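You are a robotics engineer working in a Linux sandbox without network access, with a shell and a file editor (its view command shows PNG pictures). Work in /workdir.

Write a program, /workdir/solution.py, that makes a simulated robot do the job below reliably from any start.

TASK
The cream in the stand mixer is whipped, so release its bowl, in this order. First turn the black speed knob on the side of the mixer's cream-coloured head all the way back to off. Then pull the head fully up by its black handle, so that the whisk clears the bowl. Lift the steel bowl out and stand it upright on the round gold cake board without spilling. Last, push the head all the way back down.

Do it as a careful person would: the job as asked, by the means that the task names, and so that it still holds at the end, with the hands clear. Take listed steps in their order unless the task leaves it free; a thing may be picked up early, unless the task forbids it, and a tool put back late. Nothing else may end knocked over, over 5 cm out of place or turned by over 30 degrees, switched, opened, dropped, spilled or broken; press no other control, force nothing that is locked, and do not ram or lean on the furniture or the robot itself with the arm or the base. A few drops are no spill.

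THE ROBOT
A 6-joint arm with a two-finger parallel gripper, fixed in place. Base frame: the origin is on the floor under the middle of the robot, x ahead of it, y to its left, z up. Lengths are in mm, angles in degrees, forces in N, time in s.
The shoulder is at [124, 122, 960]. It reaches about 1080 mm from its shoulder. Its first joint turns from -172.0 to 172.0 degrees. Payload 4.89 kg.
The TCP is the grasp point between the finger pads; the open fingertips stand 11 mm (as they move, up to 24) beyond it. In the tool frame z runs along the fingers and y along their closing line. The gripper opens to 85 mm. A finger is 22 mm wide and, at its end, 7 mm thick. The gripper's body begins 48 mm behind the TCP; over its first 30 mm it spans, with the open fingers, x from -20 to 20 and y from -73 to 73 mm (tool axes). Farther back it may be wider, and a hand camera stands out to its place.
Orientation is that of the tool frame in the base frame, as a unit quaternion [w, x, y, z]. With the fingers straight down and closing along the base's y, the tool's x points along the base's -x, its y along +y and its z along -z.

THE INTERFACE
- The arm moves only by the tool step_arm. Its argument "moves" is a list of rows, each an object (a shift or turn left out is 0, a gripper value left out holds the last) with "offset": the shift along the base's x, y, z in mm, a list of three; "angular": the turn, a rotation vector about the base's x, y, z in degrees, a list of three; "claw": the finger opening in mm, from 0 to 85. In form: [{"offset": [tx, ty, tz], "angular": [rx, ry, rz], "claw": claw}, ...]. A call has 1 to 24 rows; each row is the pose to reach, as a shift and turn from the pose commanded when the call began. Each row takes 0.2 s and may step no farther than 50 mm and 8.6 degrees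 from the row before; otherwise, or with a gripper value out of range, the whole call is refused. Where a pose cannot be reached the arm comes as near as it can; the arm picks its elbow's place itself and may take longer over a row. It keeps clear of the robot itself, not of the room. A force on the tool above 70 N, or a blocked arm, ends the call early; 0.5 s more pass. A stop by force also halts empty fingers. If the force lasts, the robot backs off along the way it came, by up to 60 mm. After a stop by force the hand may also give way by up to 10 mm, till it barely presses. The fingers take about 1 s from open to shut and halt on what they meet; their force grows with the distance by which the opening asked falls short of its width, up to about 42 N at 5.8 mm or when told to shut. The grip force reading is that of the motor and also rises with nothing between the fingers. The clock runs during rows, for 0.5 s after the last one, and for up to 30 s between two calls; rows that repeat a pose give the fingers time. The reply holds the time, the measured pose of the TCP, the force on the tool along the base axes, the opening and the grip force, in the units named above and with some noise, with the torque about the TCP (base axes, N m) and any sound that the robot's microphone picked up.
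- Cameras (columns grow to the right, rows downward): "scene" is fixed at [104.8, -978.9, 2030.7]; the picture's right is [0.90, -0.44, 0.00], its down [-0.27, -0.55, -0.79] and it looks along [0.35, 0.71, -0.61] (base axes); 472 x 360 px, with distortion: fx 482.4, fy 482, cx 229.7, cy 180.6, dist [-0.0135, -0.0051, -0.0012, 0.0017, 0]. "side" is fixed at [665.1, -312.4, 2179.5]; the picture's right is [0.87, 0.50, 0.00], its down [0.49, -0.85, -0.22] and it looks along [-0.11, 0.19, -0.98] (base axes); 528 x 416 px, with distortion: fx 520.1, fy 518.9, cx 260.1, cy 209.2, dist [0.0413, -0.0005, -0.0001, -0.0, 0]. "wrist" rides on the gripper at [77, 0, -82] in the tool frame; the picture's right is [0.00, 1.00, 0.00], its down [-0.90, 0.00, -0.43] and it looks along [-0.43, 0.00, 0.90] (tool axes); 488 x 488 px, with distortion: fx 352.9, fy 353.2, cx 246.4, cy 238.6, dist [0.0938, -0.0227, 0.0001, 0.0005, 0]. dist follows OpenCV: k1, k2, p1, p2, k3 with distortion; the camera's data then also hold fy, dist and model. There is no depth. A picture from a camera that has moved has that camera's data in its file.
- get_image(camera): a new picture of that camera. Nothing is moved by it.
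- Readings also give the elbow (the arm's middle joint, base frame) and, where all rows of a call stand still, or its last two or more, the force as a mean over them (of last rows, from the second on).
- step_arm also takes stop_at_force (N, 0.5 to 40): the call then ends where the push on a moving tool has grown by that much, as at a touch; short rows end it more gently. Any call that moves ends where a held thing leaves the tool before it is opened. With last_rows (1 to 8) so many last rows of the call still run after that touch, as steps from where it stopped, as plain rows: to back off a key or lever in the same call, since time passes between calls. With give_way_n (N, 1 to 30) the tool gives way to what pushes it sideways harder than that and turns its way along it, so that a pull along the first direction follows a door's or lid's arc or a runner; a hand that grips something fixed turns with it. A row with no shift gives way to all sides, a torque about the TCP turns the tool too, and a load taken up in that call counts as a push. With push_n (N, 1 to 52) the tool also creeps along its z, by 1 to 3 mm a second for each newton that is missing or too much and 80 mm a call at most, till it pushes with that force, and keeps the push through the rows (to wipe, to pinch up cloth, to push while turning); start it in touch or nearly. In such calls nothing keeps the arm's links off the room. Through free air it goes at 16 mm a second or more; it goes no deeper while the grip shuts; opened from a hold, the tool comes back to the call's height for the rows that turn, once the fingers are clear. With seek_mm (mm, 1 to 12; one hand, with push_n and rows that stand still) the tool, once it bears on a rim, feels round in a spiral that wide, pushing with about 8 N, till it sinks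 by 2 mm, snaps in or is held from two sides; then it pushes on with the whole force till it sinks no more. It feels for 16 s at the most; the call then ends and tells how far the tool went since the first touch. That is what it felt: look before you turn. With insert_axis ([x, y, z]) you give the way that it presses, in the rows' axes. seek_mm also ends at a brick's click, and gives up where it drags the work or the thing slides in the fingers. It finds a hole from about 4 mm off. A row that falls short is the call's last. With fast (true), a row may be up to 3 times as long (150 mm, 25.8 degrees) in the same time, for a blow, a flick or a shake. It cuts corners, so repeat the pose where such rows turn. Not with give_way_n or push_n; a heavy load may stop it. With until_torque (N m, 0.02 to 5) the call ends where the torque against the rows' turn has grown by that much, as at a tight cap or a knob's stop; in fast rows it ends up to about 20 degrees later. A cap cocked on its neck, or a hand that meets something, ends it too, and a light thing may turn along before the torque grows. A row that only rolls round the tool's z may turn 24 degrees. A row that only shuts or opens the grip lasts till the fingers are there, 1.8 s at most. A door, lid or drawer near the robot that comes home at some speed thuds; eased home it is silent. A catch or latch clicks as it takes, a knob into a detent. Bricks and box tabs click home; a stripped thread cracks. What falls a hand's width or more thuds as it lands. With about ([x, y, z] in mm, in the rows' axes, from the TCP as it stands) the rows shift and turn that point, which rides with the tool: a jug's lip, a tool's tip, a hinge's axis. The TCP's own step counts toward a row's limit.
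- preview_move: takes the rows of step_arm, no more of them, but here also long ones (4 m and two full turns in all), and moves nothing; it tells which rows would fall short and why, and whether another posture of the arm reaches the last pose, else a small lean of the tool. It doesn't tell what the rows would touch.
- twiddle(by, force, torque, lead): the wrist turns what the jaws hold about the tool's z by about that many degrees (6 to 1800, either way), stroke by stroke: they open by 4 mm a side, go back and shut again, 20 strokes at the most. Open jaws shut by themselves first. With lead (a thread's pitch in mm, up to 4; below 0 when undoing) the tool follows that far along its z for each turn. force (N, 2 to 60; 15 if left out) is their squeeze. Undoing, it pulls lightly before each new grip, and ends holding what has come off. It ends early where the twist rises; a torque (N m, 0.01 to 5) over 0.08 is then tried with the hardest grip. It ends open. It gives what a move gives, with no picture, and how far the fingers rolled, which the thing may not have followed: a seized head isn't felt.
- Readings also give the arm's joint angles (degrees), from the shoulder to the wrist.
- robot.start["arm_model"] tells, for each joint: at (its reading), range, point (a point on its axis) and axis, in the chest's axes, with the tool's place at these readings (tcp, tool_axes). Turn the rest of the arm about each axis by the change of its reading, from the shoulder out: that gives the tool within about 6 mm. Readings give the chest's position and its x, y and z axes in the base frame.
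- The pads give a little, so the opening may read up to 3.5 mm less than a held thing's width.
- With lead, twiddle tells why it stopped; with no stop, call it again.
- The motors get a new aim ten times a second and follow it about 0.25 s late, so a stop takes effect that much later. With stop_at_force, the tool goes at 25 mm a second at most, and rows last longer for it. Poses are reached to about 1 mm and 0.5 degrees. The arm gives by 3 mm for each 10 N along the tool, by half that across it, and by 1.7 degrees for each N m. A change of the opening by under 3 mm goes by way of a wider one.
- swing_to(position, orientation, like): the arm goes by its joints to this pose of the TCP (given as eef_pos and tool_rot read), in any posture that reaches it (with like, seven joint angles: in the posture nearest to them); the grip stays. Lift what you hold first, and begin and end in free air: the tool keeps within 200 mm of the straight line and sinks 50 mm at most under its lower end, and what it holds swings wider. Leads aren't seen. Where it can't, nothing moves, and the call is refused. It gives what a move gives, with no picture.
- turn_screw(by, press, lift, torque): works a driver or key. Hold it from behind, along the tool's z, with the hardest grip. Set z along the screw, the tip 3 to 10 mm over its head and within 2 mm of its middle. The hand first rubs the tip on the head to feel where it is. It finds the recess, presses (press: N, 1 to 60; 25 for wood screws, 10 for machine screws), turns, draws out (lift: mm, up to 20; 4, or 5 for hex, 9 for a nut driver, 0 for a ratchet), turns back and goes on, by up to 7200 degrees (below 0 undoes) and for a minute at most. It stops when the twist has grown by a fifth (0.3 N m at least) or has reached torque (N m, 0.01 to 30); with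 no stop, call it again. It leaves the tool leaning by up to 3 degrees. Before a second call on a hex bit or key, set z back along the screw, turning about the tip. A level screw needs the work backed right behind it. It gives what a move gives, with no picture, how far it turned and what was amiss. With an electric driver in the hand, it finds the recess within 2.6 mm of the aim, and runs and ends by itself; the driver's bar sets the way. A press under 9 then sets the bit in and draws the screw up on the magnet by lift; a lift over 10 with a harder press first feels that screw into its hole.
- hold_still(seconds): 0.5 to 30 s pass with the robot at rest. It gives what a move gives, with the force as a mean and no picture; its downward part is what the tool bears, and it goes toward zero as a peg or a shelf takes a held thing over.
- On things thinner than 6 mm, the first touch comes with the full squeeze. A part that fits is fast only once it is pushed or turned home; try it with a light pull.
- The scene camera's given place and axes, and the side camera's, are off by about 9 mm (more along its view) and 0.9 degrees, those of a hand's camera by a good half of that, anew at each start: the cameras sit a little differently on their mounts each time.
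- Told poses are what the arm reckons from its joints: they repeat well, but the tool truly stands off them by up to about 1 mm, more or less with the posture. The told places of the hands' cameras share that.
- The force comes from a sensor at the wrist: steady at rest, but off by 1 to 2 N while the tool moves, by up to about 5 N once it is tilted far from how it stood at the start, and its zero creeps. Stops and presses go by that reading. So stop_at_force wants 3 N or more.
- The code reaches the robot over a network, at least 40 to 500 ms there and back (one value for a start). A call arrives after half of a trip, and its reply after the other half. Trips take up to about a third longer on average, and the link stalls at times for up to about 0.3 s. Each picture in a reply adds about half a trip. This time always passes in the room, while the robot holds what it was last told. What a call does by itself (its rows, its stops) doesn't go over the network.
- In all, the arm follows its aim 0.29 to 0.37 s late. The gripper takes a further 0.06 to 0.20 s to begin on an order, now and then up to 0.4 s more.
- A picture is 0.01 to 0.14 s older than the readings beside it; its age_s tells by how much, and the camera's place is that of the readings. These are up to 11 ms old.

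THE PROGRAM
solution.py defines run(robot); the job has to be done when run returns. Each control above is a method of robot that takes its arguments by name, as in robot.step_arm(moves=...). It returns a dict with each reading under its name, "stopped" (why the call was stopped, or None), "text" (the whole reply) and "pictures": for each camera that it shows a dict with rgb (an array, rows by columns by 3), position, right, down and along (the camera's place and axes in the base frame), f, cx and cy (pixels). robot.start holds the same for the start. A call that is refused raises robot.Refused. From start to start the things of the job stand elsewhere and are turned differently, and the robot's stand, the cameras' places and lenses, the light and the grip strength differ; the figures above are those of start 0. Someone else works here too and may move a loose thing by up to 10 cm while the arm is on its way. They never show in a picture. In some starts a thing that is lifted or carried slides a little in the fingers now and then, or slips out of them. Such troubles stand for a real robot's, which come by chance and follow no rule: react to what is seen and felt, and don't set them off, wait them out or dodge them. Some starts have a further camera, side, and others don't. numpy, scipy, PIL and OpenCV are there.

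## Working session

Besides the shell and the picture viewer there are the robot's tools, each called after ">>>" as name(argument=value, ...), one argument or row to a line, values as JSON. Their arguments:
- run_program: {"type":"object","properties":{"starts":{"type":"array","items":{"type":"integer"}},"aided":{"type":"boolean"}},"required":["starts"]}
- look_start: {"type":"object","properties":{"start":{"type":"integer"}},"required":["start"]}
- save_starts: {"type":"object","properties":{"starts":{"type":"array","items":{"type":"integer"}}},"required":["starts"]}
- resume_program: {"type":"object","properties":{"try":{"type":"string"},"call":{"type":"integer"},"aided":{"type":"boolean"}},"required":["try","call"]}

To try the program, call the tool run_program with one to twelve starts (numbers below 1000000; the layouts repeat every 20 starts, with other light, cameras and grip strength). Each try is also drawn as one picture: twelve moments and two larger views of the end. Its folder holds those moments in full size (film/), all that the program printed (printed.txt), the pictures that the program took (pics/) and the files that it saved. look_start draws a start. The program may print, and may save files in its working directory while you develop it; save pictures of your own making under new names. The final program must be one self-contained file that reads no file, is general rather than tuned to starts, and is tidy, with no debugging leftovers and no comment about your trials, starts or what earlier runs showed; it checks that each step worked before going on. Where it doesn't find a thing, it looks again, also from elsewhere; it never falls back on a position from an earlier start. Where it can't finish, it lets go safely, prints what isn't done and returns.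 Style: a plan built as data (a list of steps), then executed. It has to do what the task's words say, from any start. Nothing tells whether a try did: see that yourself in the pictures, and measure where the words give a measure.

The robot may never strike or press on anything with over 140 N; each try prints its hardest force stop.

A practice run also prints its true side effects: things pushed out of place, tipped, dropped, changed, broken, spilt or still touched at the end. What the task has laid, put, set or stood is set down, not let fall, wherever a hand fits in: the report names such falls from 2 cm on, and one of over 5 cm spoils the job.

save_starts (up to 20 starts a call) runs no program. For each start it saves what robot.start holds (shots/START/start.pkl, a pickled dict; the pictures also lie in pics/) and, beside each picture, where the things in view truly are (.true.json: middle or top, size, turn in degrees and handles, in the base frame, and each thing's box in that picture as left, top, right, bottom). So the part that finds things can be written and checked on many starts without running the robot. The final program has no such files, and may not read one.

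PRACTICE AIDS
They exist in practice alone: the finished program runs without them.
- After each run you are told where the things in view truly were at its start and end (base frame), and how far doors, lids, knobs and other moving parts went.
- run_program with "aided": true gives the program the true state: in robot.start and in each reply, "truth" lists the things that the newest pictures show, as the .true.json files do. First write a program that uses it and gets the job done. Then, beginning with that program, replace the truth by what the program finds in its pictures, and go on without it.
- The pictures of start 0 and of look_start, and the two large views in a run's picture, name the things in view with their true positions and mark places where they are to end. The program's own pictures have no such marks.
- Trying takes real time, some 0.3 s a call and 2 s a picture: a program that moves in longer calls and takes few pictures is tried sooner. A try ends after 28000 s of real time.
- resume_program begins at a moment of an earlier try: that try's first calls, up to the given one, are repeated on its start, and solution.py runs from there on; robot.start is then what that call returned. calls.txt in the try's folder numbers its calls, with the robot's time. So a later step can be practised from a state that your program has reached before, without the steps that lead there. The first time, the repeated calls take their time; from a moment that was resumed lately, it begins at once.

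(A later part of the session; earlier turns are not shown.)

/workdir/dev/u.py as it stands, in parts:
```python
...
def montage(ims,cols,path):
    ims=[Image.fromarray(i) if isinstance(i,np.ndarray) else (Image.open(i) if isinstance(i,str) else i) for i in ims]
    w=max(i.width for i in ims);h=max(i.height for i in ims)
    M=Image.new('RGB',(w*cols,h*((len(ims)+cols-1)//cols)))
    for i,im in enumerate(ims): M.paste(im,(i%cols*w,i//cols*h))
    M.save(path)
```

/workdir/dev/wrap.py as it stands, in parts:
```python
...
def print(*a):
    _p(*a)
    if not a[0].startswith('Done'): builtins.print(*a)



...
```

View /workdir/pics/o.png

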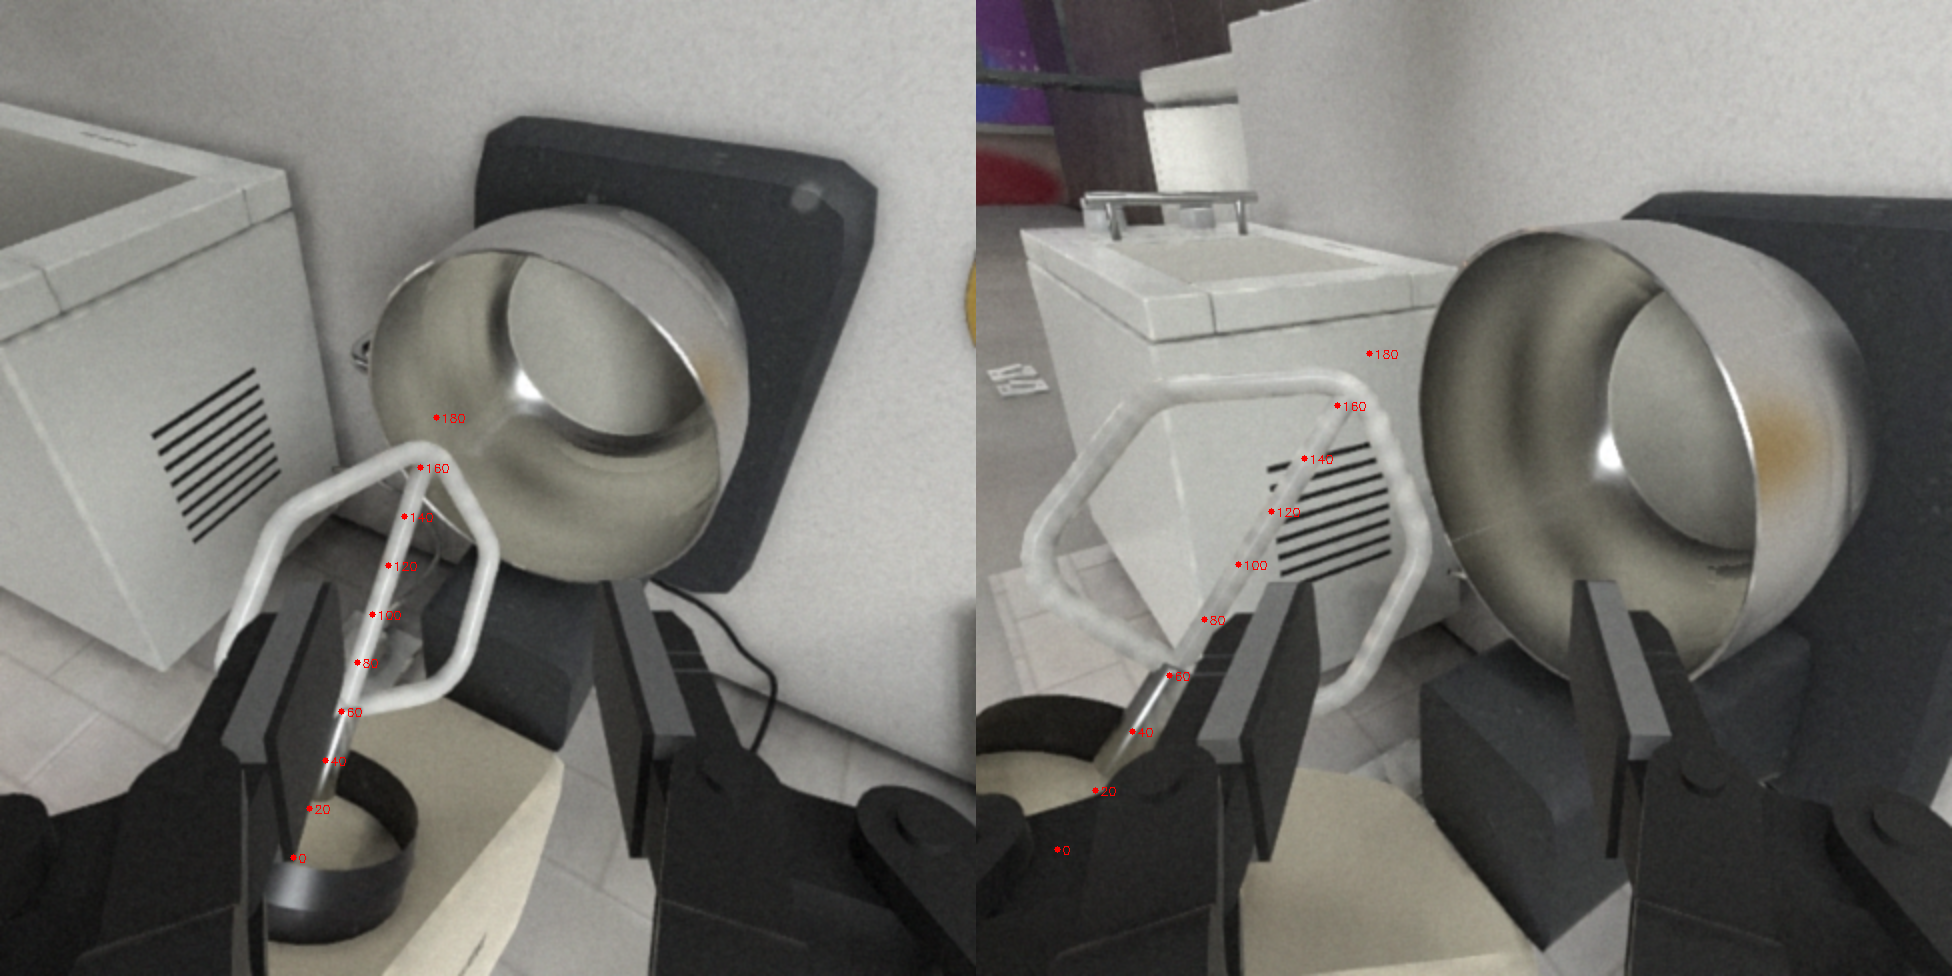

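>>> run_program(
  starts=[21,22,23,24,25,26,27,28],
)

```text
start 21: the program ran to its end; ended at 153 s after 82 calls; force stops 0; side effects: none; picture: runs/007_start21/film.png
truly, at the start (base frame, mm): stand mixer speed dial middle [700.0, -407.0, 1198.0], turned to 40.0 degrees (shut 0.0, open 120.0); stand mixer head middle [699.0, -303.0, 1196.0], turned to -0.0 degrees (shut 0.0, open 50.0); mixer bowl middle [629.0, -259.0, 1026.0], turned -135.0 degrees; cake board middle [806.0, 49.0, 911.0], turned -177.0 degrees
truly, at the end (base frame, mm): stand mixer speed dial middle [700.0, -407.0, 1198.0], turned to 0.0 degrees (shut 0.0, open 120.0); stand mixer head middle [699.0, -303.0, 1196.0], turned to -0.0 degrees (shut 0.0, open 50.0); mixer bowl middle [793.0, 37.0, 988.0], turned -132.0 degrees; cake board middle [806.0, 49.0, 911.0], turned -177.0 degrees; stand mixer beater middle [642.0, -246.0, 1041.0], turned to 10786.4 degrees (shut 0.0, open 180.0)
truly, parts that move: stand mixer speed dial turns from 0 (shut) to 120 (open) degrees: 40 at the start, -0 to 40 on the way, 0 at the end; stand mixer head turns from 0 (shut) to 50 (open) degrees: -0 at the start, -0 to 50 on the way, -0 at the end; stand mixer beater turns from 0 (shut) to 180 (open) degrees: 5379 at the start, 5379 to 10786.4 on the way, 10786.4 at the end; microwave door turns from 0 (shut) to 100 (open) degrees: 0 at the start, 0 to 0 on the way, 0 at the end; colouring pump slides from 0 (shut) to 13 (open) mm: -0 at the start, -0 to -0 on the way, -0 at the end
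cameras ['scene', 'wrist', 'side']

start 22: the program ran to its end; ended at 154 s after 80 calls; force stops 0; side effects: none; picture: runs/007_start22/film.png
truly, at the start (base frame, mm): stand mixer speed dial middle [630.0, -407.0, 1198.0], turned to 40.0 degrees (shut 0.0, open 120.0); stand mixer head middle [629.0, -303.0, 1196.0], turned to -0.0 degrees (shut 0.0, open 50.0); mixer bowl middle [558.0, -259.0, 1026.0], turned -135.0 degrees; cake board middle [745.0, 98.0, 911.0], turned -12.0 degrees
truly, at the end (base frame, mm): stand mixer speed dial middle [630.0, -407.0, 1198.0], turned to 0.0 degrees (shut 0.0, open 120.0); stand mixer head middle [629.0, -303.0, 1196.0], turned to -0.0 degrees (shut 0.0, open 50.0); mixer bowl middle [730.0, 79.0, 988.0], turned -133.0 degrees; cake board middle [745.0, 98.0, 911.0], turned -12.0 degrees; stand mixer beater middle [571.0, -246.0, 1041.0], turned to 10700.0 degrees (shut 0.0, open 180.0)
truly, parts that move: stand mixer speed dial turns from 0 (shut) to 120 (open) degrees: 40 at the start, -0 to 40 on the way, 0 at the end; stand mixer head turns from 0 (shut) to 50 (open) degrees: -0 at the start, -0 to 50 on the way, -0 at the end; stand mixer beater turns from 0 (shut) to 180 (open) degrees: 5375.4 at the start, 5375.4 to 10700 on the way, 10700 at the end; microwave door turns from 0 (shut) to 100 (open) degrees: 0 at the start, 0 to 0 on the way, 0 at the end; colouring pump slides from 0 (shut) to 13 (open) mm: -0 at the start, -0 to -0 on the way, -0 at the end
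cameras ['scene', 'wrist', 'side']

start 23: the program ran to its end; ended at 173 s after 96 calls; force stops 0; side effects: none; picture: runs/007_start23/film.png
truly, at the start (base frame, mm): stand mixer speed dial middle [700.0, -407.0, 1198.0], turned to 40.0 degrees (shut 0.0, open 120.0); stand mixer head middle [699.0, -303.0, 1196.0], turned to -0.0 degrees (shut 0.0, open 50.0); mixer bowl middle [629.0, -259.0, 1026.0], turned -135.0 degrees; cake board middle [856.0, 59.0, 911.0], turned -20.0 degrees
truly, at the end (base frame, mm): stand mixer speed dial middle [700.0, -407.0, 1198.0], turned to 0.1 degrees (shut 0.0, open 120.0); stand mixer head middle [699.0, -303.0, 1196.0], turned to -0.0 degrees (shut 0.0, open 50.0); mixer bowl middle [853.0, 40.0, 988.0], turned -111.0 degrees; cake board middle [856.0, 59.0, 911.0], turned -20.0 degrees; stand mixer beater middle [642.0, -246.0, 1041.0], turned to 10822.4 degrees (shut 0.0, open 180.0)
truly, parts that move: stand mixer speed dial turns from 0 (shut) to 120 (open) degrees: 40 at the start, 0.1 to 40 on the way, 0.1 at the end; stand mixer head turns from 0 (shut) to 50 (open) degrees: -0 at the start, -0 to 50 on the way, -0 at the end; stand mixer beater turns from 0 (shut) to 180 (open) degrees: 5148.6 at the start, 5148.6 to 10822.4 on the way, 10822.4 at the end; microwave door turns from 0 (shut) to 100 (open) degrees: 0 at the start, 0 to 0 on the way, 0 at the end; colouring pump slides from 0 (shut) to 13 (open) mm: -0 at the start, -0 to -0 on the way, -0 at the end
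cameras ['scene', 'wrist', 'side']

start 24: the program ran to its end; ended at 159 s after 78 calls; force stops 0; side effects: none; picture: runs/007_start24/film.png
truly, at the start (base frame, mm): stand mixer speed dial middle [665.0, -372.0, 1198.0], turned to 40.0 degrees (shut 0.0, open 120.0); stand mixer head middle [664.0, -268.0, 1196.0], turned to -0.0 degrees (shut 0.0, open 50.0); mixer bowl middle [594.0, -224.0, 1026.0], turned -135.0 degrees; cake board middle [864.0, 61.0, 911.0], turned 25.0 degrees
truly, at the end (base frame, mm): stand mixer speed dial middle [665.0, -372.0, 1198.0], turned to 0.0 degrees (shut 0.0, open 120.0); stand mixer head middle [664.0, -268.0, 1196.0], turned to -0.0 degrees (shut 0.0, open 50.0); mixer bowl middle [856.0, 44.0, 988.0], turned -115.0 degrees; cake board middle [864.0, 61.0, 911.0], turned 25.0 degrees; stand mixer beater middle [607.0, -211.0, 1041.0], turned to 11412.8 degrees (shut 0.0, open 180.0)
truly, parts that move: stand mixer speed dial turns from 0 (shut) to 120 (open) degrees: 40 at the start, -0 to 40 on the way, 0 at the end; stand mixer head turns from 0 (shut) to 50 (open) degrees: -0 at the start, -0 to 50 on the way, -0 at the end; stand mixer beater turns from 0 (shut) to 180 (open) degrees: 5451 at the start, 5451 to 11412.8 on the way, 11412.8 at the end; microwave door turns from 0 (shut) to 100 (open) degrees: 0 at the start, 0 to 0 on the way, 0 at the end; colouring pump slides from 0 (shut) to 13 (open) mm: -0 at the start, -0 to -0 on the way, -0 at the end; second prep counter drawer slides from 0 (shut) to 475 (open) mm: 0 at the start, 0 to 0 on the way, 0 at the end
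cameras ['scene', 'wrist', 'side']

start 25: the program ran to its end; ended at 147 s after 80 calls; force stops 0; side effects: none; picture: runs/007_start25/film.png
truly, at the start (base frame, mm): stand mixer speed dial middle [700.0, -407.0, 1198.0], turned to 40.0 degrees (shut 0.0, open 120.0); stand mixer head middle [699.0, -303.0, 1196.0], turned to -0.0 degrees (shut 0.0, open 50.0); mixer bowl middle [629.0, -259.0, 1026.0], turned -135.0 degrees; cake board middle [875.0, 91.0, 911.0], turned -19.0 degrees
truly, at the end (base frame, mm): stand mixer speed dial middle [700.0, -407.0, 1198.0], turned to 0.0 degrees (shut 0.0, open 120.0); stand mixer head middle [699.0, -303.0, 1196.0], turned to -0.0 degrees (shut 0.0, open 50.0); mixer bowl middle [866.0, 72.0, 988.0], turned -115.0 degrees; cake board middle [875.0, 91.0, 911.0], turned -19.0 degrees; stand mixer beater middle [642.0, -246.0, 1041.0], turned to 10817.3 degrees (shut 0.0, open 180.0)
truly, parts that move: stand mixer speed dial turns from 0 (shut) to 120 (open) degrees: 40 at the start, -0 to 40 on the way, 0 at the end; stand mixer head turns from 0 (shut) to 50 (open) degrees: -0 at the start, -0 to 50 on the way, -0 at the end; stand mixer beater turns from 0 (shut) to 180 (open) degrees: 5519.4 at the start, 5519.4 to 10817.3 on the way, 10817.3 at the end; microwave door turns from 0 (shut) to 100 (open) degrees: 0 at the start, 0 to 0 on the way, 0 at the end; colouring pump slides from 0 (shut) to 13 (open) mm: -0 at the start, -0 to -0 on the way, -0 at the end
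cameras ['scene', 'wrist', 'side']

start 26: the program ran to its end; ended at 252 s after 141 calls; force stops 0; side effects: mixer bowl tipped; picture: runs/007_start26/film.png
truly, at the start (base frame, mm): stand mixer speed dial middle [736.0, -372.0, 1198.0], turned to 40.0 degrees (shut 0.0, open 120.0); stand mixer head middle [735.0, -268.0, 1196.0], turned to -0.0 degrees (shut 0.0, open 50.0); mixer bowl middle [664.0, -224.0, 1026.0], turned -135.0 degrees; cake board middle [822.0, 37.0, 911.0], turned 59.0 degrees
truly, at the end (base frame, mm): stand mixer speed dial middle [778.0, -415.0, 1216.0], turned to 0.0 degrees (shut 0.0, open 120.0); stand mixer head middle [795.0, -328.0, 1272.0], turned to 49.8 degrees (shut 0.0, open 50.0); mixer bowl middle [651.0, -19.0, 981.0], turned -152.0 degrees; cake board middle [822.0, 37.0, 911.0], turned 59.0 degrees
truly, parts that move: stand mixer speed dial turns from 0 (shut) to 120 (open) degrees: 40 at the start, -0 to 40 on the way, 0 at the end; stand mixer head turns from 0 (shut) to 50 (open) degrees: -0 at the start, -0 to 50 on the way, 49.8 at the end; stand mixer beater turns from 0 (shut) to 180 (open) degrees: 6077.4 at the start, 6077.4 to 12644 on the way, 12644 at the end; microwave door turns from 0 (shut) to 100 (open) degrees: 0 at the start, 0 to 0 on the way, 0 at the end; top prep counter drawer slides from 0 (shut) to 475 (open) mm: 0 at the start, 0 to 0 on the way, 0 at the end; colouring pump slides from 0 (shut) to 13 (open) mm: -0 at the start, -0 to -0 on the way, -0 at the end
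cameras ['scene', 'wrist', 'side']
stand the bowl on the cake board: the hand no longer bears the bowl
stand the bowl on the cake board: the arm stopped on its way (stopped in row 12: the force on the tool changed by as much as was asked; the commanded pose now lies on the row's line, as far along as the tool got)
stand the bowl on the cake board: the bowl is not to be seen standing upright
stand the bowl on the cake board: the bowl is not to be seen standing upright
stand the bowl on the cake board: the bowl is not to be seen standing upright
stand the bowl on the cake board: the bowl is not to be seen standing upright
Not done: stand the bowl on the cake board; push the head all the way down; take the hand clear

start 27: the program ran to its end; ended at 159 s after 82 calls; force stops 0; side effects: none; picture: runs/007_start27/film.png
truly, at the start (base frame, mm): stand mixer speed dial middle [665.0, -301.0, 1198.0], turned to 40.0 degrees (shut 0.0, open 120.0); stand mixer head middle [664.0, -197.0, 1196.0], turned to -0.0 degrees (shut 0.0, open 50.0); mixer bowl middle [594.0, -153.0, 1026.0], turned -135.0 degrees; cake board middle [800.0, 282.0, 911.0], turned 130.0 degrees
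truly, at the end (base frame, mm): stand mixer speed dial middle [665.0, -301.0, 1198.0], turned to 0.0 degrees (shut 0.0, open 120.0); stand mixer head middle [664.0, -197.0, 1196.0], turned to -0.0 degrees (shut 0.0, open 50.0); mixer bowl middle [795.0, 261.0, 988.0], turned -105.0 degrees; cake board middle [800.0, 282.0, 911.0], turned 130.0 degrees; stand mixer beater middle [607.0, -140.0, 1041.0], turned to 10750.4 degrees (shut 0.0, open 180.0)
truly, parts that move: stand mixer speed dial turns from 0 (shut) to 120 (open) degrees: 40 at the start, -0 to 40 on the way, 0 at the end; stand mixer head turns from 0 (shut) to 50 (open) degrees: -0 at the start, -0 to 50 on the way, -0 at the end; stand mixer beater turns from 0 (shut) to 180 (open) degrees: 5224.2 at the start, 5224.2 to 10750.4 on the way, 10750.4 at the end; microwave door turns from 0 (shut) to 100 (open) degrees: 0 at the start, 0 to 0 on the way, 0 at the end; top prep counter drawer slides from 0 (shut) to 475 (open) mm: 0 at the start, 0 to 0 on the way, 0 at the end; colouring pump slides from 0 (shut) to 13 (open) mm: -0 at the start, -0 to -0 on the way, -0 at the end
cameras ['scene', 'wrist', 'side']

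start 28: the program ran to its end; ended at 158 s after 80 calls; force stops 0; side effects: none; picture: runs/007_start28/film.png
truly, at the start (base frame, mm): stand mixer speed dial middle [665.0, -372.0, 1198.0], turned to 40.0 degrees (shut 0.0, open 120.0); stand mixer head middle [664.0, -268.0, 1196.0], turned to -0.0 degrees (shut 0.0, open 50.0); mixer bowl middle [594.0, -224.0, 1026.0], turned -135.0 degrees; cake board middle [773.0, 23.0, 911.0], turned 147.0 degrees
truly, at the end (base frame, mm): stand mixer speed dial middle [665.0, -372.0, 1198.0], turned to 0.0 degrees (shut 0.0, open 120.0); stand mixer head middle [664.0, -268.0, 1196.0], turned to -0.0 degrees (shut 0.0, open 50.0); mixer bowl middle [759.0, 5.0, 988.0], turned -133.0 degrees; cake board middle [773.0, 23.0, 911.0], turned 147.0 degrees; stand mixer beater middle [607.0, -211.0, 1041.0], turned to 11232.8 degrees (shut 0.0, open 180.0)
truly, parts that move: stand mixer speed dial turns from 0 (shut) to 120 (open) degrees: 40 at the start, 0 to 40 on the way, 0 at the end; stand mixer head turns from 0 (shut) to 50 (open) degrees: -0 at the start, -0 to 50 on the way, -0 at the end; stand mixer beater turns from 0 (shut) to 180 (open) degrees: 5307 at the start, 5307 to 11232.8 on the way, 11232.8 at the end; microwave door turns from 0 (shut) to 100 (open) degrees: 0 at the start, 0 to 0 on the way, 0 at the end; colouring pump slides from 0 (shut) to 13 (open) mm: -0 at the start, -0 to -0 on the way, -0 at the end
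cameras ['scene', 'wrist', 'side']
```

```bash
cd /workdir; sed 's/  */ /g' runs/007_start26/log.txt | cut -c1-200 | sed -n '/take_bowl/,$p' | head -60; ls runs/007_start26/pics | grep png | tr '\n' ' '; sed -n 45,80p runs/007_start26/calls.txt | cut -c1-250
```

```text
 [45] t95 take_bowl/move_bowl p [247.4 -99.3 222.6] F [-1.6 -0.4 2. ] T [ 0.07 -0.37 -0.02] w 30.9 0.1 q [-13. 98.] 
 [46] t99 approach/take_bowl p [205.7 -95.9 174.7] F [-1.5 -0.5 2.1] T [ 0.08 -0.33 -0.06] w 30.9 0.1 q [-17. 89.] 
 [47] t100 bears/take_bowl p [205.7 -95.9 174.9] F [-1.3 -0.8 2. ] T [ 0.11 -0.3 -0.08] w 30.9 0.1 q [-17. 89.] 
 [48] t102 grip/take_bowl p [205.7 -96.1 174.8] F [ 0.1 -1.3 1.5] T [-0.27 -0.4 -0.19] w 6.9 24.0 q [-18. 90.] 
 [49] t105 carry/take_bowl p [205.4 -96.1 198.8] F [-1.3 -0.4 -6.8] T [-0.72 -0.21 -0.03] w 10.5 23.4 q [-18. 87.] 
 [50] t106 bears/carry p [205.6 -96.1 198.9] F [-1.1 -0.6 -6.6] T [-0.69 -0.2 -0.04] w 10.5 24.0 q [-17. 87.] 
 [51] t110 carry/carry_to p [ 303.8 -204.2 199.3] F [-1.7 -0.1 -6.9] T [-0.76 -0.22 -0.04] w 10.5 23.6 q [-4. 85.] 
 [52] t111 bears/carry p [ 303.7 -204. 199.4] F [-1.9 -0.5 -6.7] T [-0.73 -0.27 -0.08] w 10.5 23.9 q [-4. 85.] 
 [53] pic ['sight_board', 'move_bowl']
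 == find_board 0.43 [ 278.5 -277.5 3. ] base [821.4 37. 913. ]
 [54] t117 carry/carry_to p [ 278.8 -374.2 161.8] F [-1.6 0. -7. ] T [-0.76 -0.22 -0.01] w 9.6 24.3 q [ 5. 54.] 
 [55] t118 bears/carry p [ 278.7 -374.1 161.8] F [-1.6 -0.1 -7.2] T [-0.76 -0.22 -0.02] w 9.6 24.2 q [ 5. 54.] 
 [56] pic ['move_bowl', 'carry_out']
 == find_board 0.03 [ 254.5 -285. 3. ] base [843.7 25.4 913. ]
 [57] t124 carry/carry_to p [ 304.3 -204.4 198.8] F [-2.1 -0.8 -6.5] T [-0.65 -0.3 -0.1 ] w 9.9 23.8 q [-4. 84.] 
 [58] t125 bears/carry p [ 304.1 -204.2 198.7] F [-1.8 -0.7 -6. ] T [-0.62 -0.3 -0.1 ] w 9.9 23.7 q [-4. 84.] 
 [59] pic ['sight_board', 'move_bowl']
 == find_board 0.39 [ 278.5 -277.5 3. ] base [821.4 37. 913. ]
 [60] t130 carry/carry_to p [ 279. -373.8 161.9] F [-2. 0.5 -5.4] T [-0.62 -0.32 -0.02] w 8.4 23.9 q [ 5. 53.] 
 [61] t132 bears/carry p [ 279.3 -374.1 162. ] F [-2. 0.4 -6. ] T [-0.63 -0.27 -0.01] w 8.4 24.3 q [ 5. 54.] 
 [62] pic ['move_bowl', 'carry_out']
 == find_board 0.04 [ 182.5 -166.5 3. ] base [ 811. -109.4 913. ]
 [63] t137 carry/carry_to p [ 306.7 -208.1 209.8] F [ -0.3 -12.4 12.7] T [-0.92 -0.3 0.01] w 12.9 23.8 q [-3. 84.] 
 [64] t138 bears/carry p [ 306.8 -208. 209.9] F [ -0.2 -12.1 12.8] T [-0.94 -0.3 0.03] w 12.9 24.0 q [-3. 84.] 
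stand the bowl on the cake board: the hand no longer bears the bowl
 [65] t140 set_down/let_go p [ 305.6 -209.1 209.5] F [-0.7 -1.7 -4.9] T [-0.66 -0.3 -0.06] w 12.9 23.8 q [-3. 84.] stopped in row 4: the force on the tool changed by as much as was aske 
 [66] t141 bears/set_down p [ 306.5 -208.7 209.7] F [-1.4 -0.8 -5.5] T [-0.67 -0.35 -0.04] w 12.9 23.7 q [-3. 84.] 
 [67] t143 set_down/let_go p [ 306.3 -209.6 209. ] F [-1.2 -2.8 -1.4] T [-0.63 -0.44 -0.08] w 12.3 23.6 q [-3. 84.] 
 [68] t144 bears/set_down p [ 306.3 -209.6 209. ] F [-1.3 -3. -1.2] T [-0.62 -0.49 -0.09] w 12.3 23.6 q [-3. 84.] 
 [69] t145 set_down/let_go p [ 306.5 -210.5 208.8] F [-0.5 -4.9 1.4] T [-0.58 -0.35 -0.1 ] w 12.3 23.6 q [-3. 84.] 
 [70] t147 bears/set_down p [ 306.5 -210.5 208.7] F [-0.6 -4.8 1.6] T [-0.59 -0.37 -0.09] w 12.3 23.9 q [-3. 84.] 
 [71] t149 grip/set_down p [ 306.3 -210. 210.1] F [-2. 0. 3.8] T [ 0.01 -0.35 -0.03] w 30.0 0.2 q [-3. 84.] 
 [72] t151 back_off/set_down p [ 341.8 -210.3 264.4] F [-2.1 -0.8 1.4] T [ 0.13 -0.35 -0.08] w 30.0 0.0 q [-1. 80.] 
 [73] t153 move_bowl/carry_out p [400.2 -18.8 479.9] F [-1.8 -0.4 0.8] T [ 0.08 -0.28 -0.04] w 85.2 0.0 q [-17. 66.] 
 [74] t156 survey_bowl/move_bowl p [433.4 24.4 320.6] F [-1.1 -0.1 1.1] T [ 0.04 -0.17 0.05] w 84.9 0.0 q [-33. 100.] 
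 [75] pic ['survey_bowl', 'move_bowl']
 [76] t158 survey_bowl/move_bowl p [478.2 -40.3 320.4] F [-0.8 -0.2 1.4] T [ 0.04 -0.17 0. ] w 85.2 0.1 q [-15. 100.] 
 [77] pic ['survey_bowl', 'move_bowl']
 == find_bowl 0.51 [400.1 -93.8 3. ] base [605.6 -7.3 913. ]
 [78] t161 take_bowl/move_bowl p [ 444.1 -191.4 186. ] F [-1.6 -0.6 2.2] T [ 0.09 -0.36 -0.07] w 30.0 0.0 q [ 9. 106.] 
 [79] t165 approach/take_bowl p [ 413.6 -191.2 154.4] F [-1.9 -1.2 1.5] T [ 0.01 -0.29 -0.07] w 30.3 0.5 q [ 4. 103.] stopped in row 12: the force on the tool changed by as much as was ask 
stand the bowl on the cake board: the arm stopped on its way (stopped in row 12: the force on the tool changed by as much as was asked; the commanded pose now lies on the row's line, as far along as t
 [80] t166 grip/let_go p [ 413.6 -190.2 153.4] F [-1.6 -0.3 1.9] T [ 0.03 -0.33 -0.05] w 60.3 0.0 q [ 4. 102.] 
 [81] t168 back_off/let_go p [ 446.7 -192.5 203.7] F [-1.8 -0.4 2. ] T [ 0.03 -0.37 -0.06] w 60.3 0.0 q [ 7. 99.] 
 [82] t171 move_bowl/carry_out p [400.7 -19.2 479.8] F [-1.5 0.4 1. ] T [-0.02 -0.23 0.01] w 85.2 0.1 q [-17. 65.] 
 [83] t174 survey_bowl/move_bowl p [529.6 45.2 319.5] F [-1.4 0.1 0.7] T [-0. -0.18 0.07] w 85.2 0.1 q [-32. 106.] 
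 [84] pic ['survey_bowl', 'move_bowl']
 [85] t176 survey_bowl/move_bowl p [574.6 -19.5 319.8] F [-1.1 0.4 1.3] T [-0.06 -0.19 0.03] w 85.2 0.1 q [ -7. 105.] 
 [86] pic ['survey_bowl', 'move_bowl']
 == find_bowl 0.48 [421.1 -89.3 3. ] base [587.5 4.3 913. ]
 [87] t178 survey_bowl/move_bowl p [529.6 -74.8 319.8] F [-1.3 -0.1 0.9] T [ 0.03 -0.19 0.04] w 85.2 0.1 q [-10. 100.] 
 [88] pic ['survey_bowl', 'move_bowl']
 [89] t180 survey_bowl/move_bowl p [ 574.7 -139.3 319.3] F [-1.3 0.1 0.8] T [-0.01 -0.21 0.03] w 85.2 0.1 q [ 7. 94.] 
 [90] pic ['survey_bowl', 'move_bowl']
 == find_bowl 0.46 [ 418.1 -105.8 3. ] base [601.3 13.9 913. ]
 [91] t183 survey_bowl/move_bowl p [650. 45.5 319.6] F [-0.8 -0.1 0.9] T [ 0.04 -0.15 0.02] w 85.2 0.1 q [-22. 110.] 
 [92] pic ['survey_bowl', 'move_bowl']
 [93] t186 survey_bowl/move_bowl p [695. -19.8 319.9] F [-1.8 0.1 1. ] T [-0.01 -0.26 0.03] w 85.2 0.0 q [ 12. 106.] 
 [94] pic ['survey_bowl', 'move_bowl']
 == find_bowl 0.36 [ 376.1 -116.3 3. ] base [638.5 -8.3 913. ]
000_scene.png 000_side.png 000_wrist.png 003_wrist.png 005_wrist.png 008_wrist.png 010_wrist.png 014_wrist.png 033_wrist.png 038_wrist.png 049_wrist.png 053_wrist.png 056_wrist.png 058_wrist.png 070_wrist.png 074_wrist.png 078_wrist.png 082_wrist.png 098_wrist.png 100_wrist.png 109_wrist.png 111_wrist.png 113_wrist.png 115_wrist.png 118_wrist.png 120_wrist.png 126_wrist.png 128_wrist.png 130_wrist.png 132_wrist.png 134_wrist.png 137_wrist.png 142_wrist.png 145_wrist.png 147_wrist.png 149_wrist.png 151_wrist.png 153_wrist.png 159_wrist.png 161_wrist.png 163_wrist.png 166_wrist.png 168_wrist.png 170_wrist.png 45 95.2 s step_arm
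46 98.7 s step_arm
47 100.1 s hold_still
48 101.9 s step_arm
49 104.6 s step_arm
50 106.1 s hold_still
51 109.8 s step_arm
52 111.2 s hold_still
53 111.5 s get_image
54 116.6 s step_arm
55 118.1 s hold_still
56 118.4 s get_image
57 123.5 s step_arm
58 124.9 s hold_still
59 125.2 s get_image
60 130.1 s step_arm
61 131.6 s hold_still
62 131.9 s get_image
63 136.8 s step_arm
64 138.3 s hold_still
65 139.9 s step_arm
66 141.3 s hold_still
67 142.7 s step_arm
68 144.1 s hold_still
69 145.4 s step_arm
70 146.9 s hold_still
71 148.6 s step_arm
72 150.6 s step_arm
73 153.3 s step_arm
74 155.7 s step_arm
75 156.1 s get_image
76 158.0 s step_arm
77 158.3 s get_image
78 161.3 s step_arm
79 164.6 s step_arm
80 166.4 s step_arm
```

View /workdir/runs/007_start26/film.png

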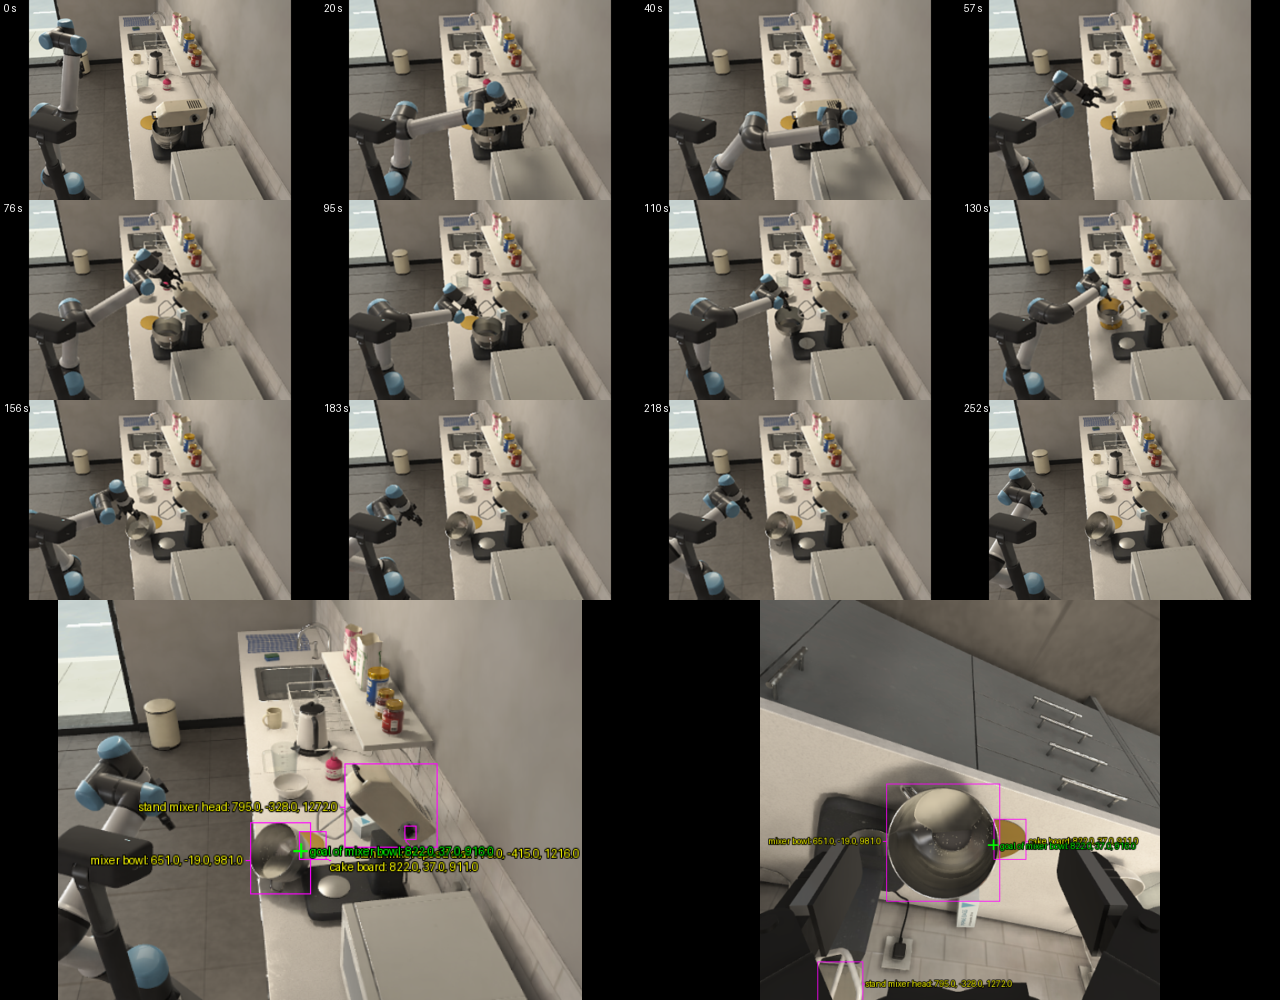

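```bash
cd /workdir/dev; for s in 21 22 23 24 25 26 27 28; do echo $s; grep -E "grip/take_bowl|bears/carry|find_board|fit_mixer|knob_angle|grip/set_down" ../runs/007_start$s/log.txt | sed 's/  */ /g' | cut -c1-140 | head -14; done; python3 -c "
from u import *
a=sorted(glob.glob('../runs/007_start22/pics/*wrist.png'))[-6:-2]
f=[f'../runs/007_start26/pics/{n:03d}_wrist.png' for n in (70,74,78,82)]+a;print(f)
montage(f,4,'../pics/o.png')"
```

```text
21
 == fit_mixer [ 787.1 -390.9 910.9] 135.1 [-0.16 -4.52 -2.26 -0.08 -0.24 0.22] 0.18 4
 == knob_angle 43
 == knob_angle 1
 == find_board 0.93 [ 298. -325.5 3. ] base [805.8 50. 913.9]
 [48] t87 grip/take_bowl p [205. -96.5 174.8] F [ 1. -1.4 -0.8] T [-0.59 -0.15 -0.09] w 6.8 34.0 q [-22. 94.] 
 [50] t90 bears/carry p [203.7 -96.8 198.3] F [-0.8 -0.5 -8.6] T [-0.76 -0.12 -0.04] w 7.6 33.8 q [-22. 92.] 
 [52] t96 bears/carry p [ 322.2 -252.3 198.4] F [-1.4 -0.4 -9.5] T [-0.77 -0.1 -0.02] w 7.6 33.6 q [-2. 86.] 
 == find_board 0.46 [ 298. -325.5 3. ] base [805.8 50. 913.9]
 [55] t103 bears/carry p [ 297. -421.6 161.7] F [-1. -0.3 -9.2] T [-0.74 -0.06 -0.01] w 7.6 33.7 q [ 6. 56.] 
 == find_board 0.07 [ 286. -327. 3.] base [815.4 42.6 913.9]
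 [65] t117 grip/set_down p [ 298.5 -422.7 144.7] F [-0.7 -0.8 -0.7] T [ 0.12 -0.05 -0.02] w 30.0 0.0 q [ 6. 58.] 
 == find_board 0.42 [ 297.3 -325.3 3. ] base [806.1 49.4 913.9]
22
 == fit_mixer [ 716.8 -390.8 912.2] 135.11 [-5.18 -0.12 -0.94 0.07 0.05 -0.4 ] 0.17 4
 == knob_angle 42
 == knob_angle 1
 == find_board 0.94 [ 325. -366. 3.] base [744.9 97.9 915.2]
 [48] t88 grip/take_bowl p [205.2 -96.5 174.5] F [ 2. -0.7 -1.2] T [-0.75 0.19 -0.05] w 6.4 42.5 q [-25. 106.] 
 [50] t93 bears/carry p [204.2 -95.5 198.5] F [ 1.8 -1.3 -7.9] T [-0.71 0.19 -0.08] w 6.4 43.1 q [-25. 103.] 
 [52] t99 bears/carry p [ 349.3 -291.3 198.7] F [ 1.8 -0.2 -8.1] T [-0.83 0.24 -0.01] w 6.4 42.8 q [ 2. 95.] 
 == find_board 0.44 [ 326.5 -367.5 3. ] base [744.9 100. 915.2]
 [55] t105 bears/carry p [ 326. -462.8 161.6] F [ 2.1 -0.2 -7.8] T [-0.83 0.24 0. ] w 6.4 42.6 q [10. 67.] 
 == find_board 0.12 [ 325. -367.5 3. ] base [746. 99. 915.2]
 [63] t119 grip/set_down p [ 327.8 -465.5 133.8] F [ 1.5 -0.8 1.3] T [ 0.06 0.16 -0.05] w 29.9 0.1 q [11. 70.] 
 == find_board 0.41 [ 325. -366.9 3. ] base [745.5 98.6 915.2]
23
 == fit_mixer [ 786.7 -391.5 909.9] 134.99 [-1.33 4.14 13.74 -0.13 -0.39 -0.16] 0.26 4
 == knob_angle None
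 == knob_angle 42
 == knob_angle None
 == knob_angle 1
 == find_board 0.95 [ 271. -366. 3.] base [854. 58.9 912.9]
 [52] t88 grip/take_bowl p [206.6 -96.6 173.3] F [-0.7 -0.7 -3. ] T [-0.78 -0.13 -0.07] w 6.3 43.5 q [-22. 96.] 
 [54] t93 bears/carry p [206.6 -96.4 198.8] F [-0.6 -1.1 -8.6] T [-0.71 -0.09 -0.12] w 6.6 44.1 q [-22. 92.] 
 [56] t98 bears/carry p [ 296.5 -292.2 198.5] F [-0.8 -1. -8.4] T [-0.73 -0.13 -0.09] w 6.6 43.8 q [-1. 78.] 
 == find_board 0.42 [ 271. -366. 3.] base [854. 58.9 912.9]
 [59] t104 bears/carry p [ 287.5 -461.1 161.1] F [-0.9 -1.2 -8.7] T [-0.64 -0.26 -0.11] w 6.3 44.0 q [ 6. 51.] 
 == find_board 0.06 [ 142. -322.5 3. ] base [914.4 -63.1 912.9]
 [62] t110 bears/carry p [ 296.5 -292.5 198.4] F [-0.6 -1.5 -8.4] T [-0.64 -0.12 -0.12] w 6.3 43.9 q [-1. 78.] 
 == find_board 0.42 [ 271. -367.5 3. ] base [855.1 59.9 912.9]
24
 == fit_mixer [ 750.5 -356.4 912.8] 134.96 [-0.76 -0.36 1.55 0.08 -0.14 0.6 ] 0.19 4
 == knob_angle 44
 == knob_angle 1
 == find_board 0.93 [ 214. -375. 3.] base [864.6 60. 915.8]
 [48] t94 grip/take_bowl p [205.3 -96. 174.4] F [ 0.3 -3.8 0.8] T [-0.43 -0.22 -0.18] w 6.6 35.7 q [-20. 101.] 
 [50] t98 bears/carry p [205.3 -96. 199.2] F [-0.3 -2.5 -8.2] T [-0.52 -0.09 -0.18] w 6.6 35.3 q [-20. 98.] 
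 [52] t103 bears/carry p [ 239.2 -301.1 199. ] F [-0.4 -2.3 -7.8] T [-0.57 -0.11 -0.15] w 7.3 35.8 q [-1. 75.] 
 == find_board 0.45 [ 215.5 -375. 3. ] base [863.6 61.1 915.8]
 [55] t110 bears/carry p [ 248.4 -465.3 161.7] F [-0.8 -2.3 -6.9] T [-0.47 -0.5 -0.14] w 7.3 36.0 q [ 6. 56.] 
 == find_board 0.1 [ 214. -375. 3.] base [864.6 60. 915.8]
 [61] t121 grip/set_down p [ 249.6 -466. 136.6] F [-1.2 -2.2 1.5] T [ 0.31 -0.27 -0.1 ] w 29.7 0.0 q [ 6. 58.] 
 == find_board 0.42 [ 214.2 -373.9 3. ] base [863.7 59.3 915.8]
25
 == fit_mixer [ 786.7 -391.5 910.8] 135.1 [ 1.78 -6.57 -0.49 -0.13 0.2 -0.01] 0.2 4
 == knob_angle 42
 == knob_angle 1
 == find_board 0.93 [ 277. -403.5 3. ] base [875.3 89.8 913.8]
 [48] t85 grip/take_bowl p [204.8 -95.8 174.2] F [-0.1 -2.8 0.6] T [-0.62 -0.2 -0.08] w 6.3 36.7 q [-22. 95.] 
 [50] t89 bears/carry p [205.2 -95.7 199.3] F [-0. -1.4 -8.2] T [-0.71 -0.1 -0.07] w 6.3 37.2 q [-22. 92.] 
 [53] t97 bears/carry p [ 301.8 -329.6 161.3] F [-0.5 -2. -7.7] T [-0.65 -0.18 -0.09] w 6.7 36.8 q [ 1. 76.] 
 == find_board 0.48 [ 278.5 -403.5 3. ] base [874.3 90.9 913.8]
 [56] t102 bears/carry p [ 311. -494. 161.5] F [-0.5 -0.6 -7.8] T [-0.74 -0.44 -0.02] w 6.7 36.3 q [ 8. 50.] 
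 == find_board 0.13 [ 275.5 -403.5 3. ] base [876.4 88.8 913.8]
 [62] t112 grip/set_down p [ 312.1 -494.8 135.9] F [-0.5 -0.8 0.1] T [ 0.06 -0.11 -0.03] w 30.3 0.0 q [ 8. 53.] 
 == find_board 0.43 [ 277.1 -403.7 3. ] base [875.4 90.1 913.8]
26
 == fit_mixer [ 822.8 -356.2 910. ] 135.11 [ 0.88 3.51 -7.21 -0.23 0.16 -0.03] 0.21 4
 == knob_angle 42
 == knob_angle 1
 == find_board 0.93 [ 278.5 -277.5 3. ] base [821.4 37. 913. ]
 [48] t102 grip/take_bowl p [205.7 -96.1 174.8] F [ 0.1 -1.3 1.5] T [-0.27 -0.4 -0.19] w 6.9 24.0 q [-18. 90.] 
 [50] t106 bears/carry p [205.6 -96.1 198.9] F [-1.1 -0.6 -6.6] T [-0.69 -0.2 -0.04] w 10.5 24.0 q [-17. 87.] 
 [52] t111 bears/carry p [ 303.7 -204. 199.4] F [-1.9 -0.5 -6.7] T [-0.73 -0.27 -0.08] w 10.5 23.9 q [-4. 85.] 
 == find_board 0.43 [ 278.5 -277.5 3. ] base [821.4 37. 913. ]
 [55] t118 bears/carry p [ 278.7 -374.1 161.8] F [-1.6 -0.1 -7.2] T [-0.76 -0.22 -0.02] w 9.6 24.2 q [ 5. 54.] 
 == find_board 0.03 [ 254.5 -285. 3. ] base [843.7 25.4 913. ]
 [58] t125 bears/carry p [ 304.1 -204.2 198.7] F [-1.8 -0.7 -6. ] T [-0.62 -0.3 -0.1 ] w 9.9 23.7 q [-4. 84.] 
 == find_board 0.39 [ 278.5 -277.5 3. ] base [821.4 37. 913. ]
 [61] t132 bears/carry p [ 279.3 -374.1 162. ] F [-2. 0.4 -6. ] T [-0.63 -0.27 -0.01] w 8.4 24.3 q [ 5. 54.] 
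 == find_board 0.04 [ 182.5 -166.5 3. ] base [ 811. -109.4 913. ]
27
 == fit_mixer [ 751.5 -284.6 913.6] 135.24 [ 2.68 1.62 -3.2 0.72 0.12 -0.11] 0.25 4
 == knob_angle 44
 == knob_angle 1
 == find_board 0.93 [ 364. -436.5 3. ] base [800.4 281.7 916.6]
 [48] t91 grip/take_bowl p [205.3 -96.5 174.5] F [-0.7 0.1 -1.7] T [-0.59 -0.09 -0.04] w 6.5 38.7 q [-13. 102.] 
 [50] t96 bears/carry p [204.9 -96.4 199.3] F [-0.6 -0.6 -8.1] T [-0.73 -0.16 -0.08] w 6.5 38.7 q [-12. 98.] 
 [53] t105 bears/carry p [ 389.3 -362.9 162.3] F [-0.8 0.1 -8. ] T [-0.84 -0.18 -0.03] w 6.8 38.6 q [19. 75.] 
 == find_board 0.48 [ 365.5 -436.5 3. ] base [799.3 282.7 916.6]
 [56] t110 bears/carry p [ 414. -520. 161.8] F [-0.6 -0.2 -9.1] T [-0.67 -0.47 -0.03] w 6.8 38.9 q [23. 54.] 
 == find_board 0.12 [ 361. -438. 3.] base [803.6 280.6 916.6]
 [64] t123 grip/set_down p [ 414.4 -520.9 136.2] F [-1.1 -0.3 -0.6] T [ 0.08 -0.12 -0.03] w 30.0 0.1 q [23. 57.] 
 == find_board 0.42 [ 366.1 -437. 3. ] base [799.3 283.6 916.6]
28
 == fit_mixer [ 751.6 -355.8 910.2] 135.04 [-0.91 4.32 -0.56 -0.36 0.22 -0.22] 0.21 4
 == knob_angle 42
 == knob_angle 1
 == find_board 0.94 [ 253. -283.5 3. ] base [772.9 23.5 913.2]
 [48] t93 grip/take_bowl p [205.1 -96.8 173.9] F [-4. -0.1 -5.2] T [-0.87 -0.36 0. ] w 6.5 42.4 q [-20. 101.] 
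 [50] t97 bears/carry p [205.5 -96.2 199. ] F [-4.5 -0.1 -9.9] T [-0.84 -0.44 -0.01] w 6.5 42.5 q [-20. 99.] 
 [52] t102 bears/carry p [ 278.5 -210.1 198.7] F [-4.2 0.4 -9.7] T [-0.92 -0.41 0.02] w 6.5 42.4 q [-5. 93.] 
 == find_board 0.46 [ 253. -283.5 3. ] base [772.9 23.5 913.2]
 [55] t108 bears/carry p [ 253.3 -379.7 161.6] F [ -4.1 0.6 -10. ] T [-0.93 -0.4 0.04] w 6.5 42.6 q [ 4. 67.] 
 == find_board 0.11 [ 247. -282. 3.] base [776.1 18.2 913.2]
 [63] t122 grip/set_down p [ 254.2 -381.6 134.7] F [-3.8 0. -1. ] T [-0. -0.37 0. ] w 30.0 0.0 q [ 4. 69.] 
 == find_board 0.43 [ 253.1 -282.8 3. ] base [772.4 23.1 913.2]
['../runs/007_start26/pics/070_wrist.png', '../runs/007_start26/pics/074_wrist.png', '../runs/007_start26/pics/078_wrist.png', '../runs/007_start26/pics/082_wrist.png', '../runs/007_start22/pics/068_wrist.png', '../runs/007_start22/pics/072_wrist.png', '../runs/007_start22/pics/084_wrist.png', '../runs/007_start22/pics/086_wrist.png']
```

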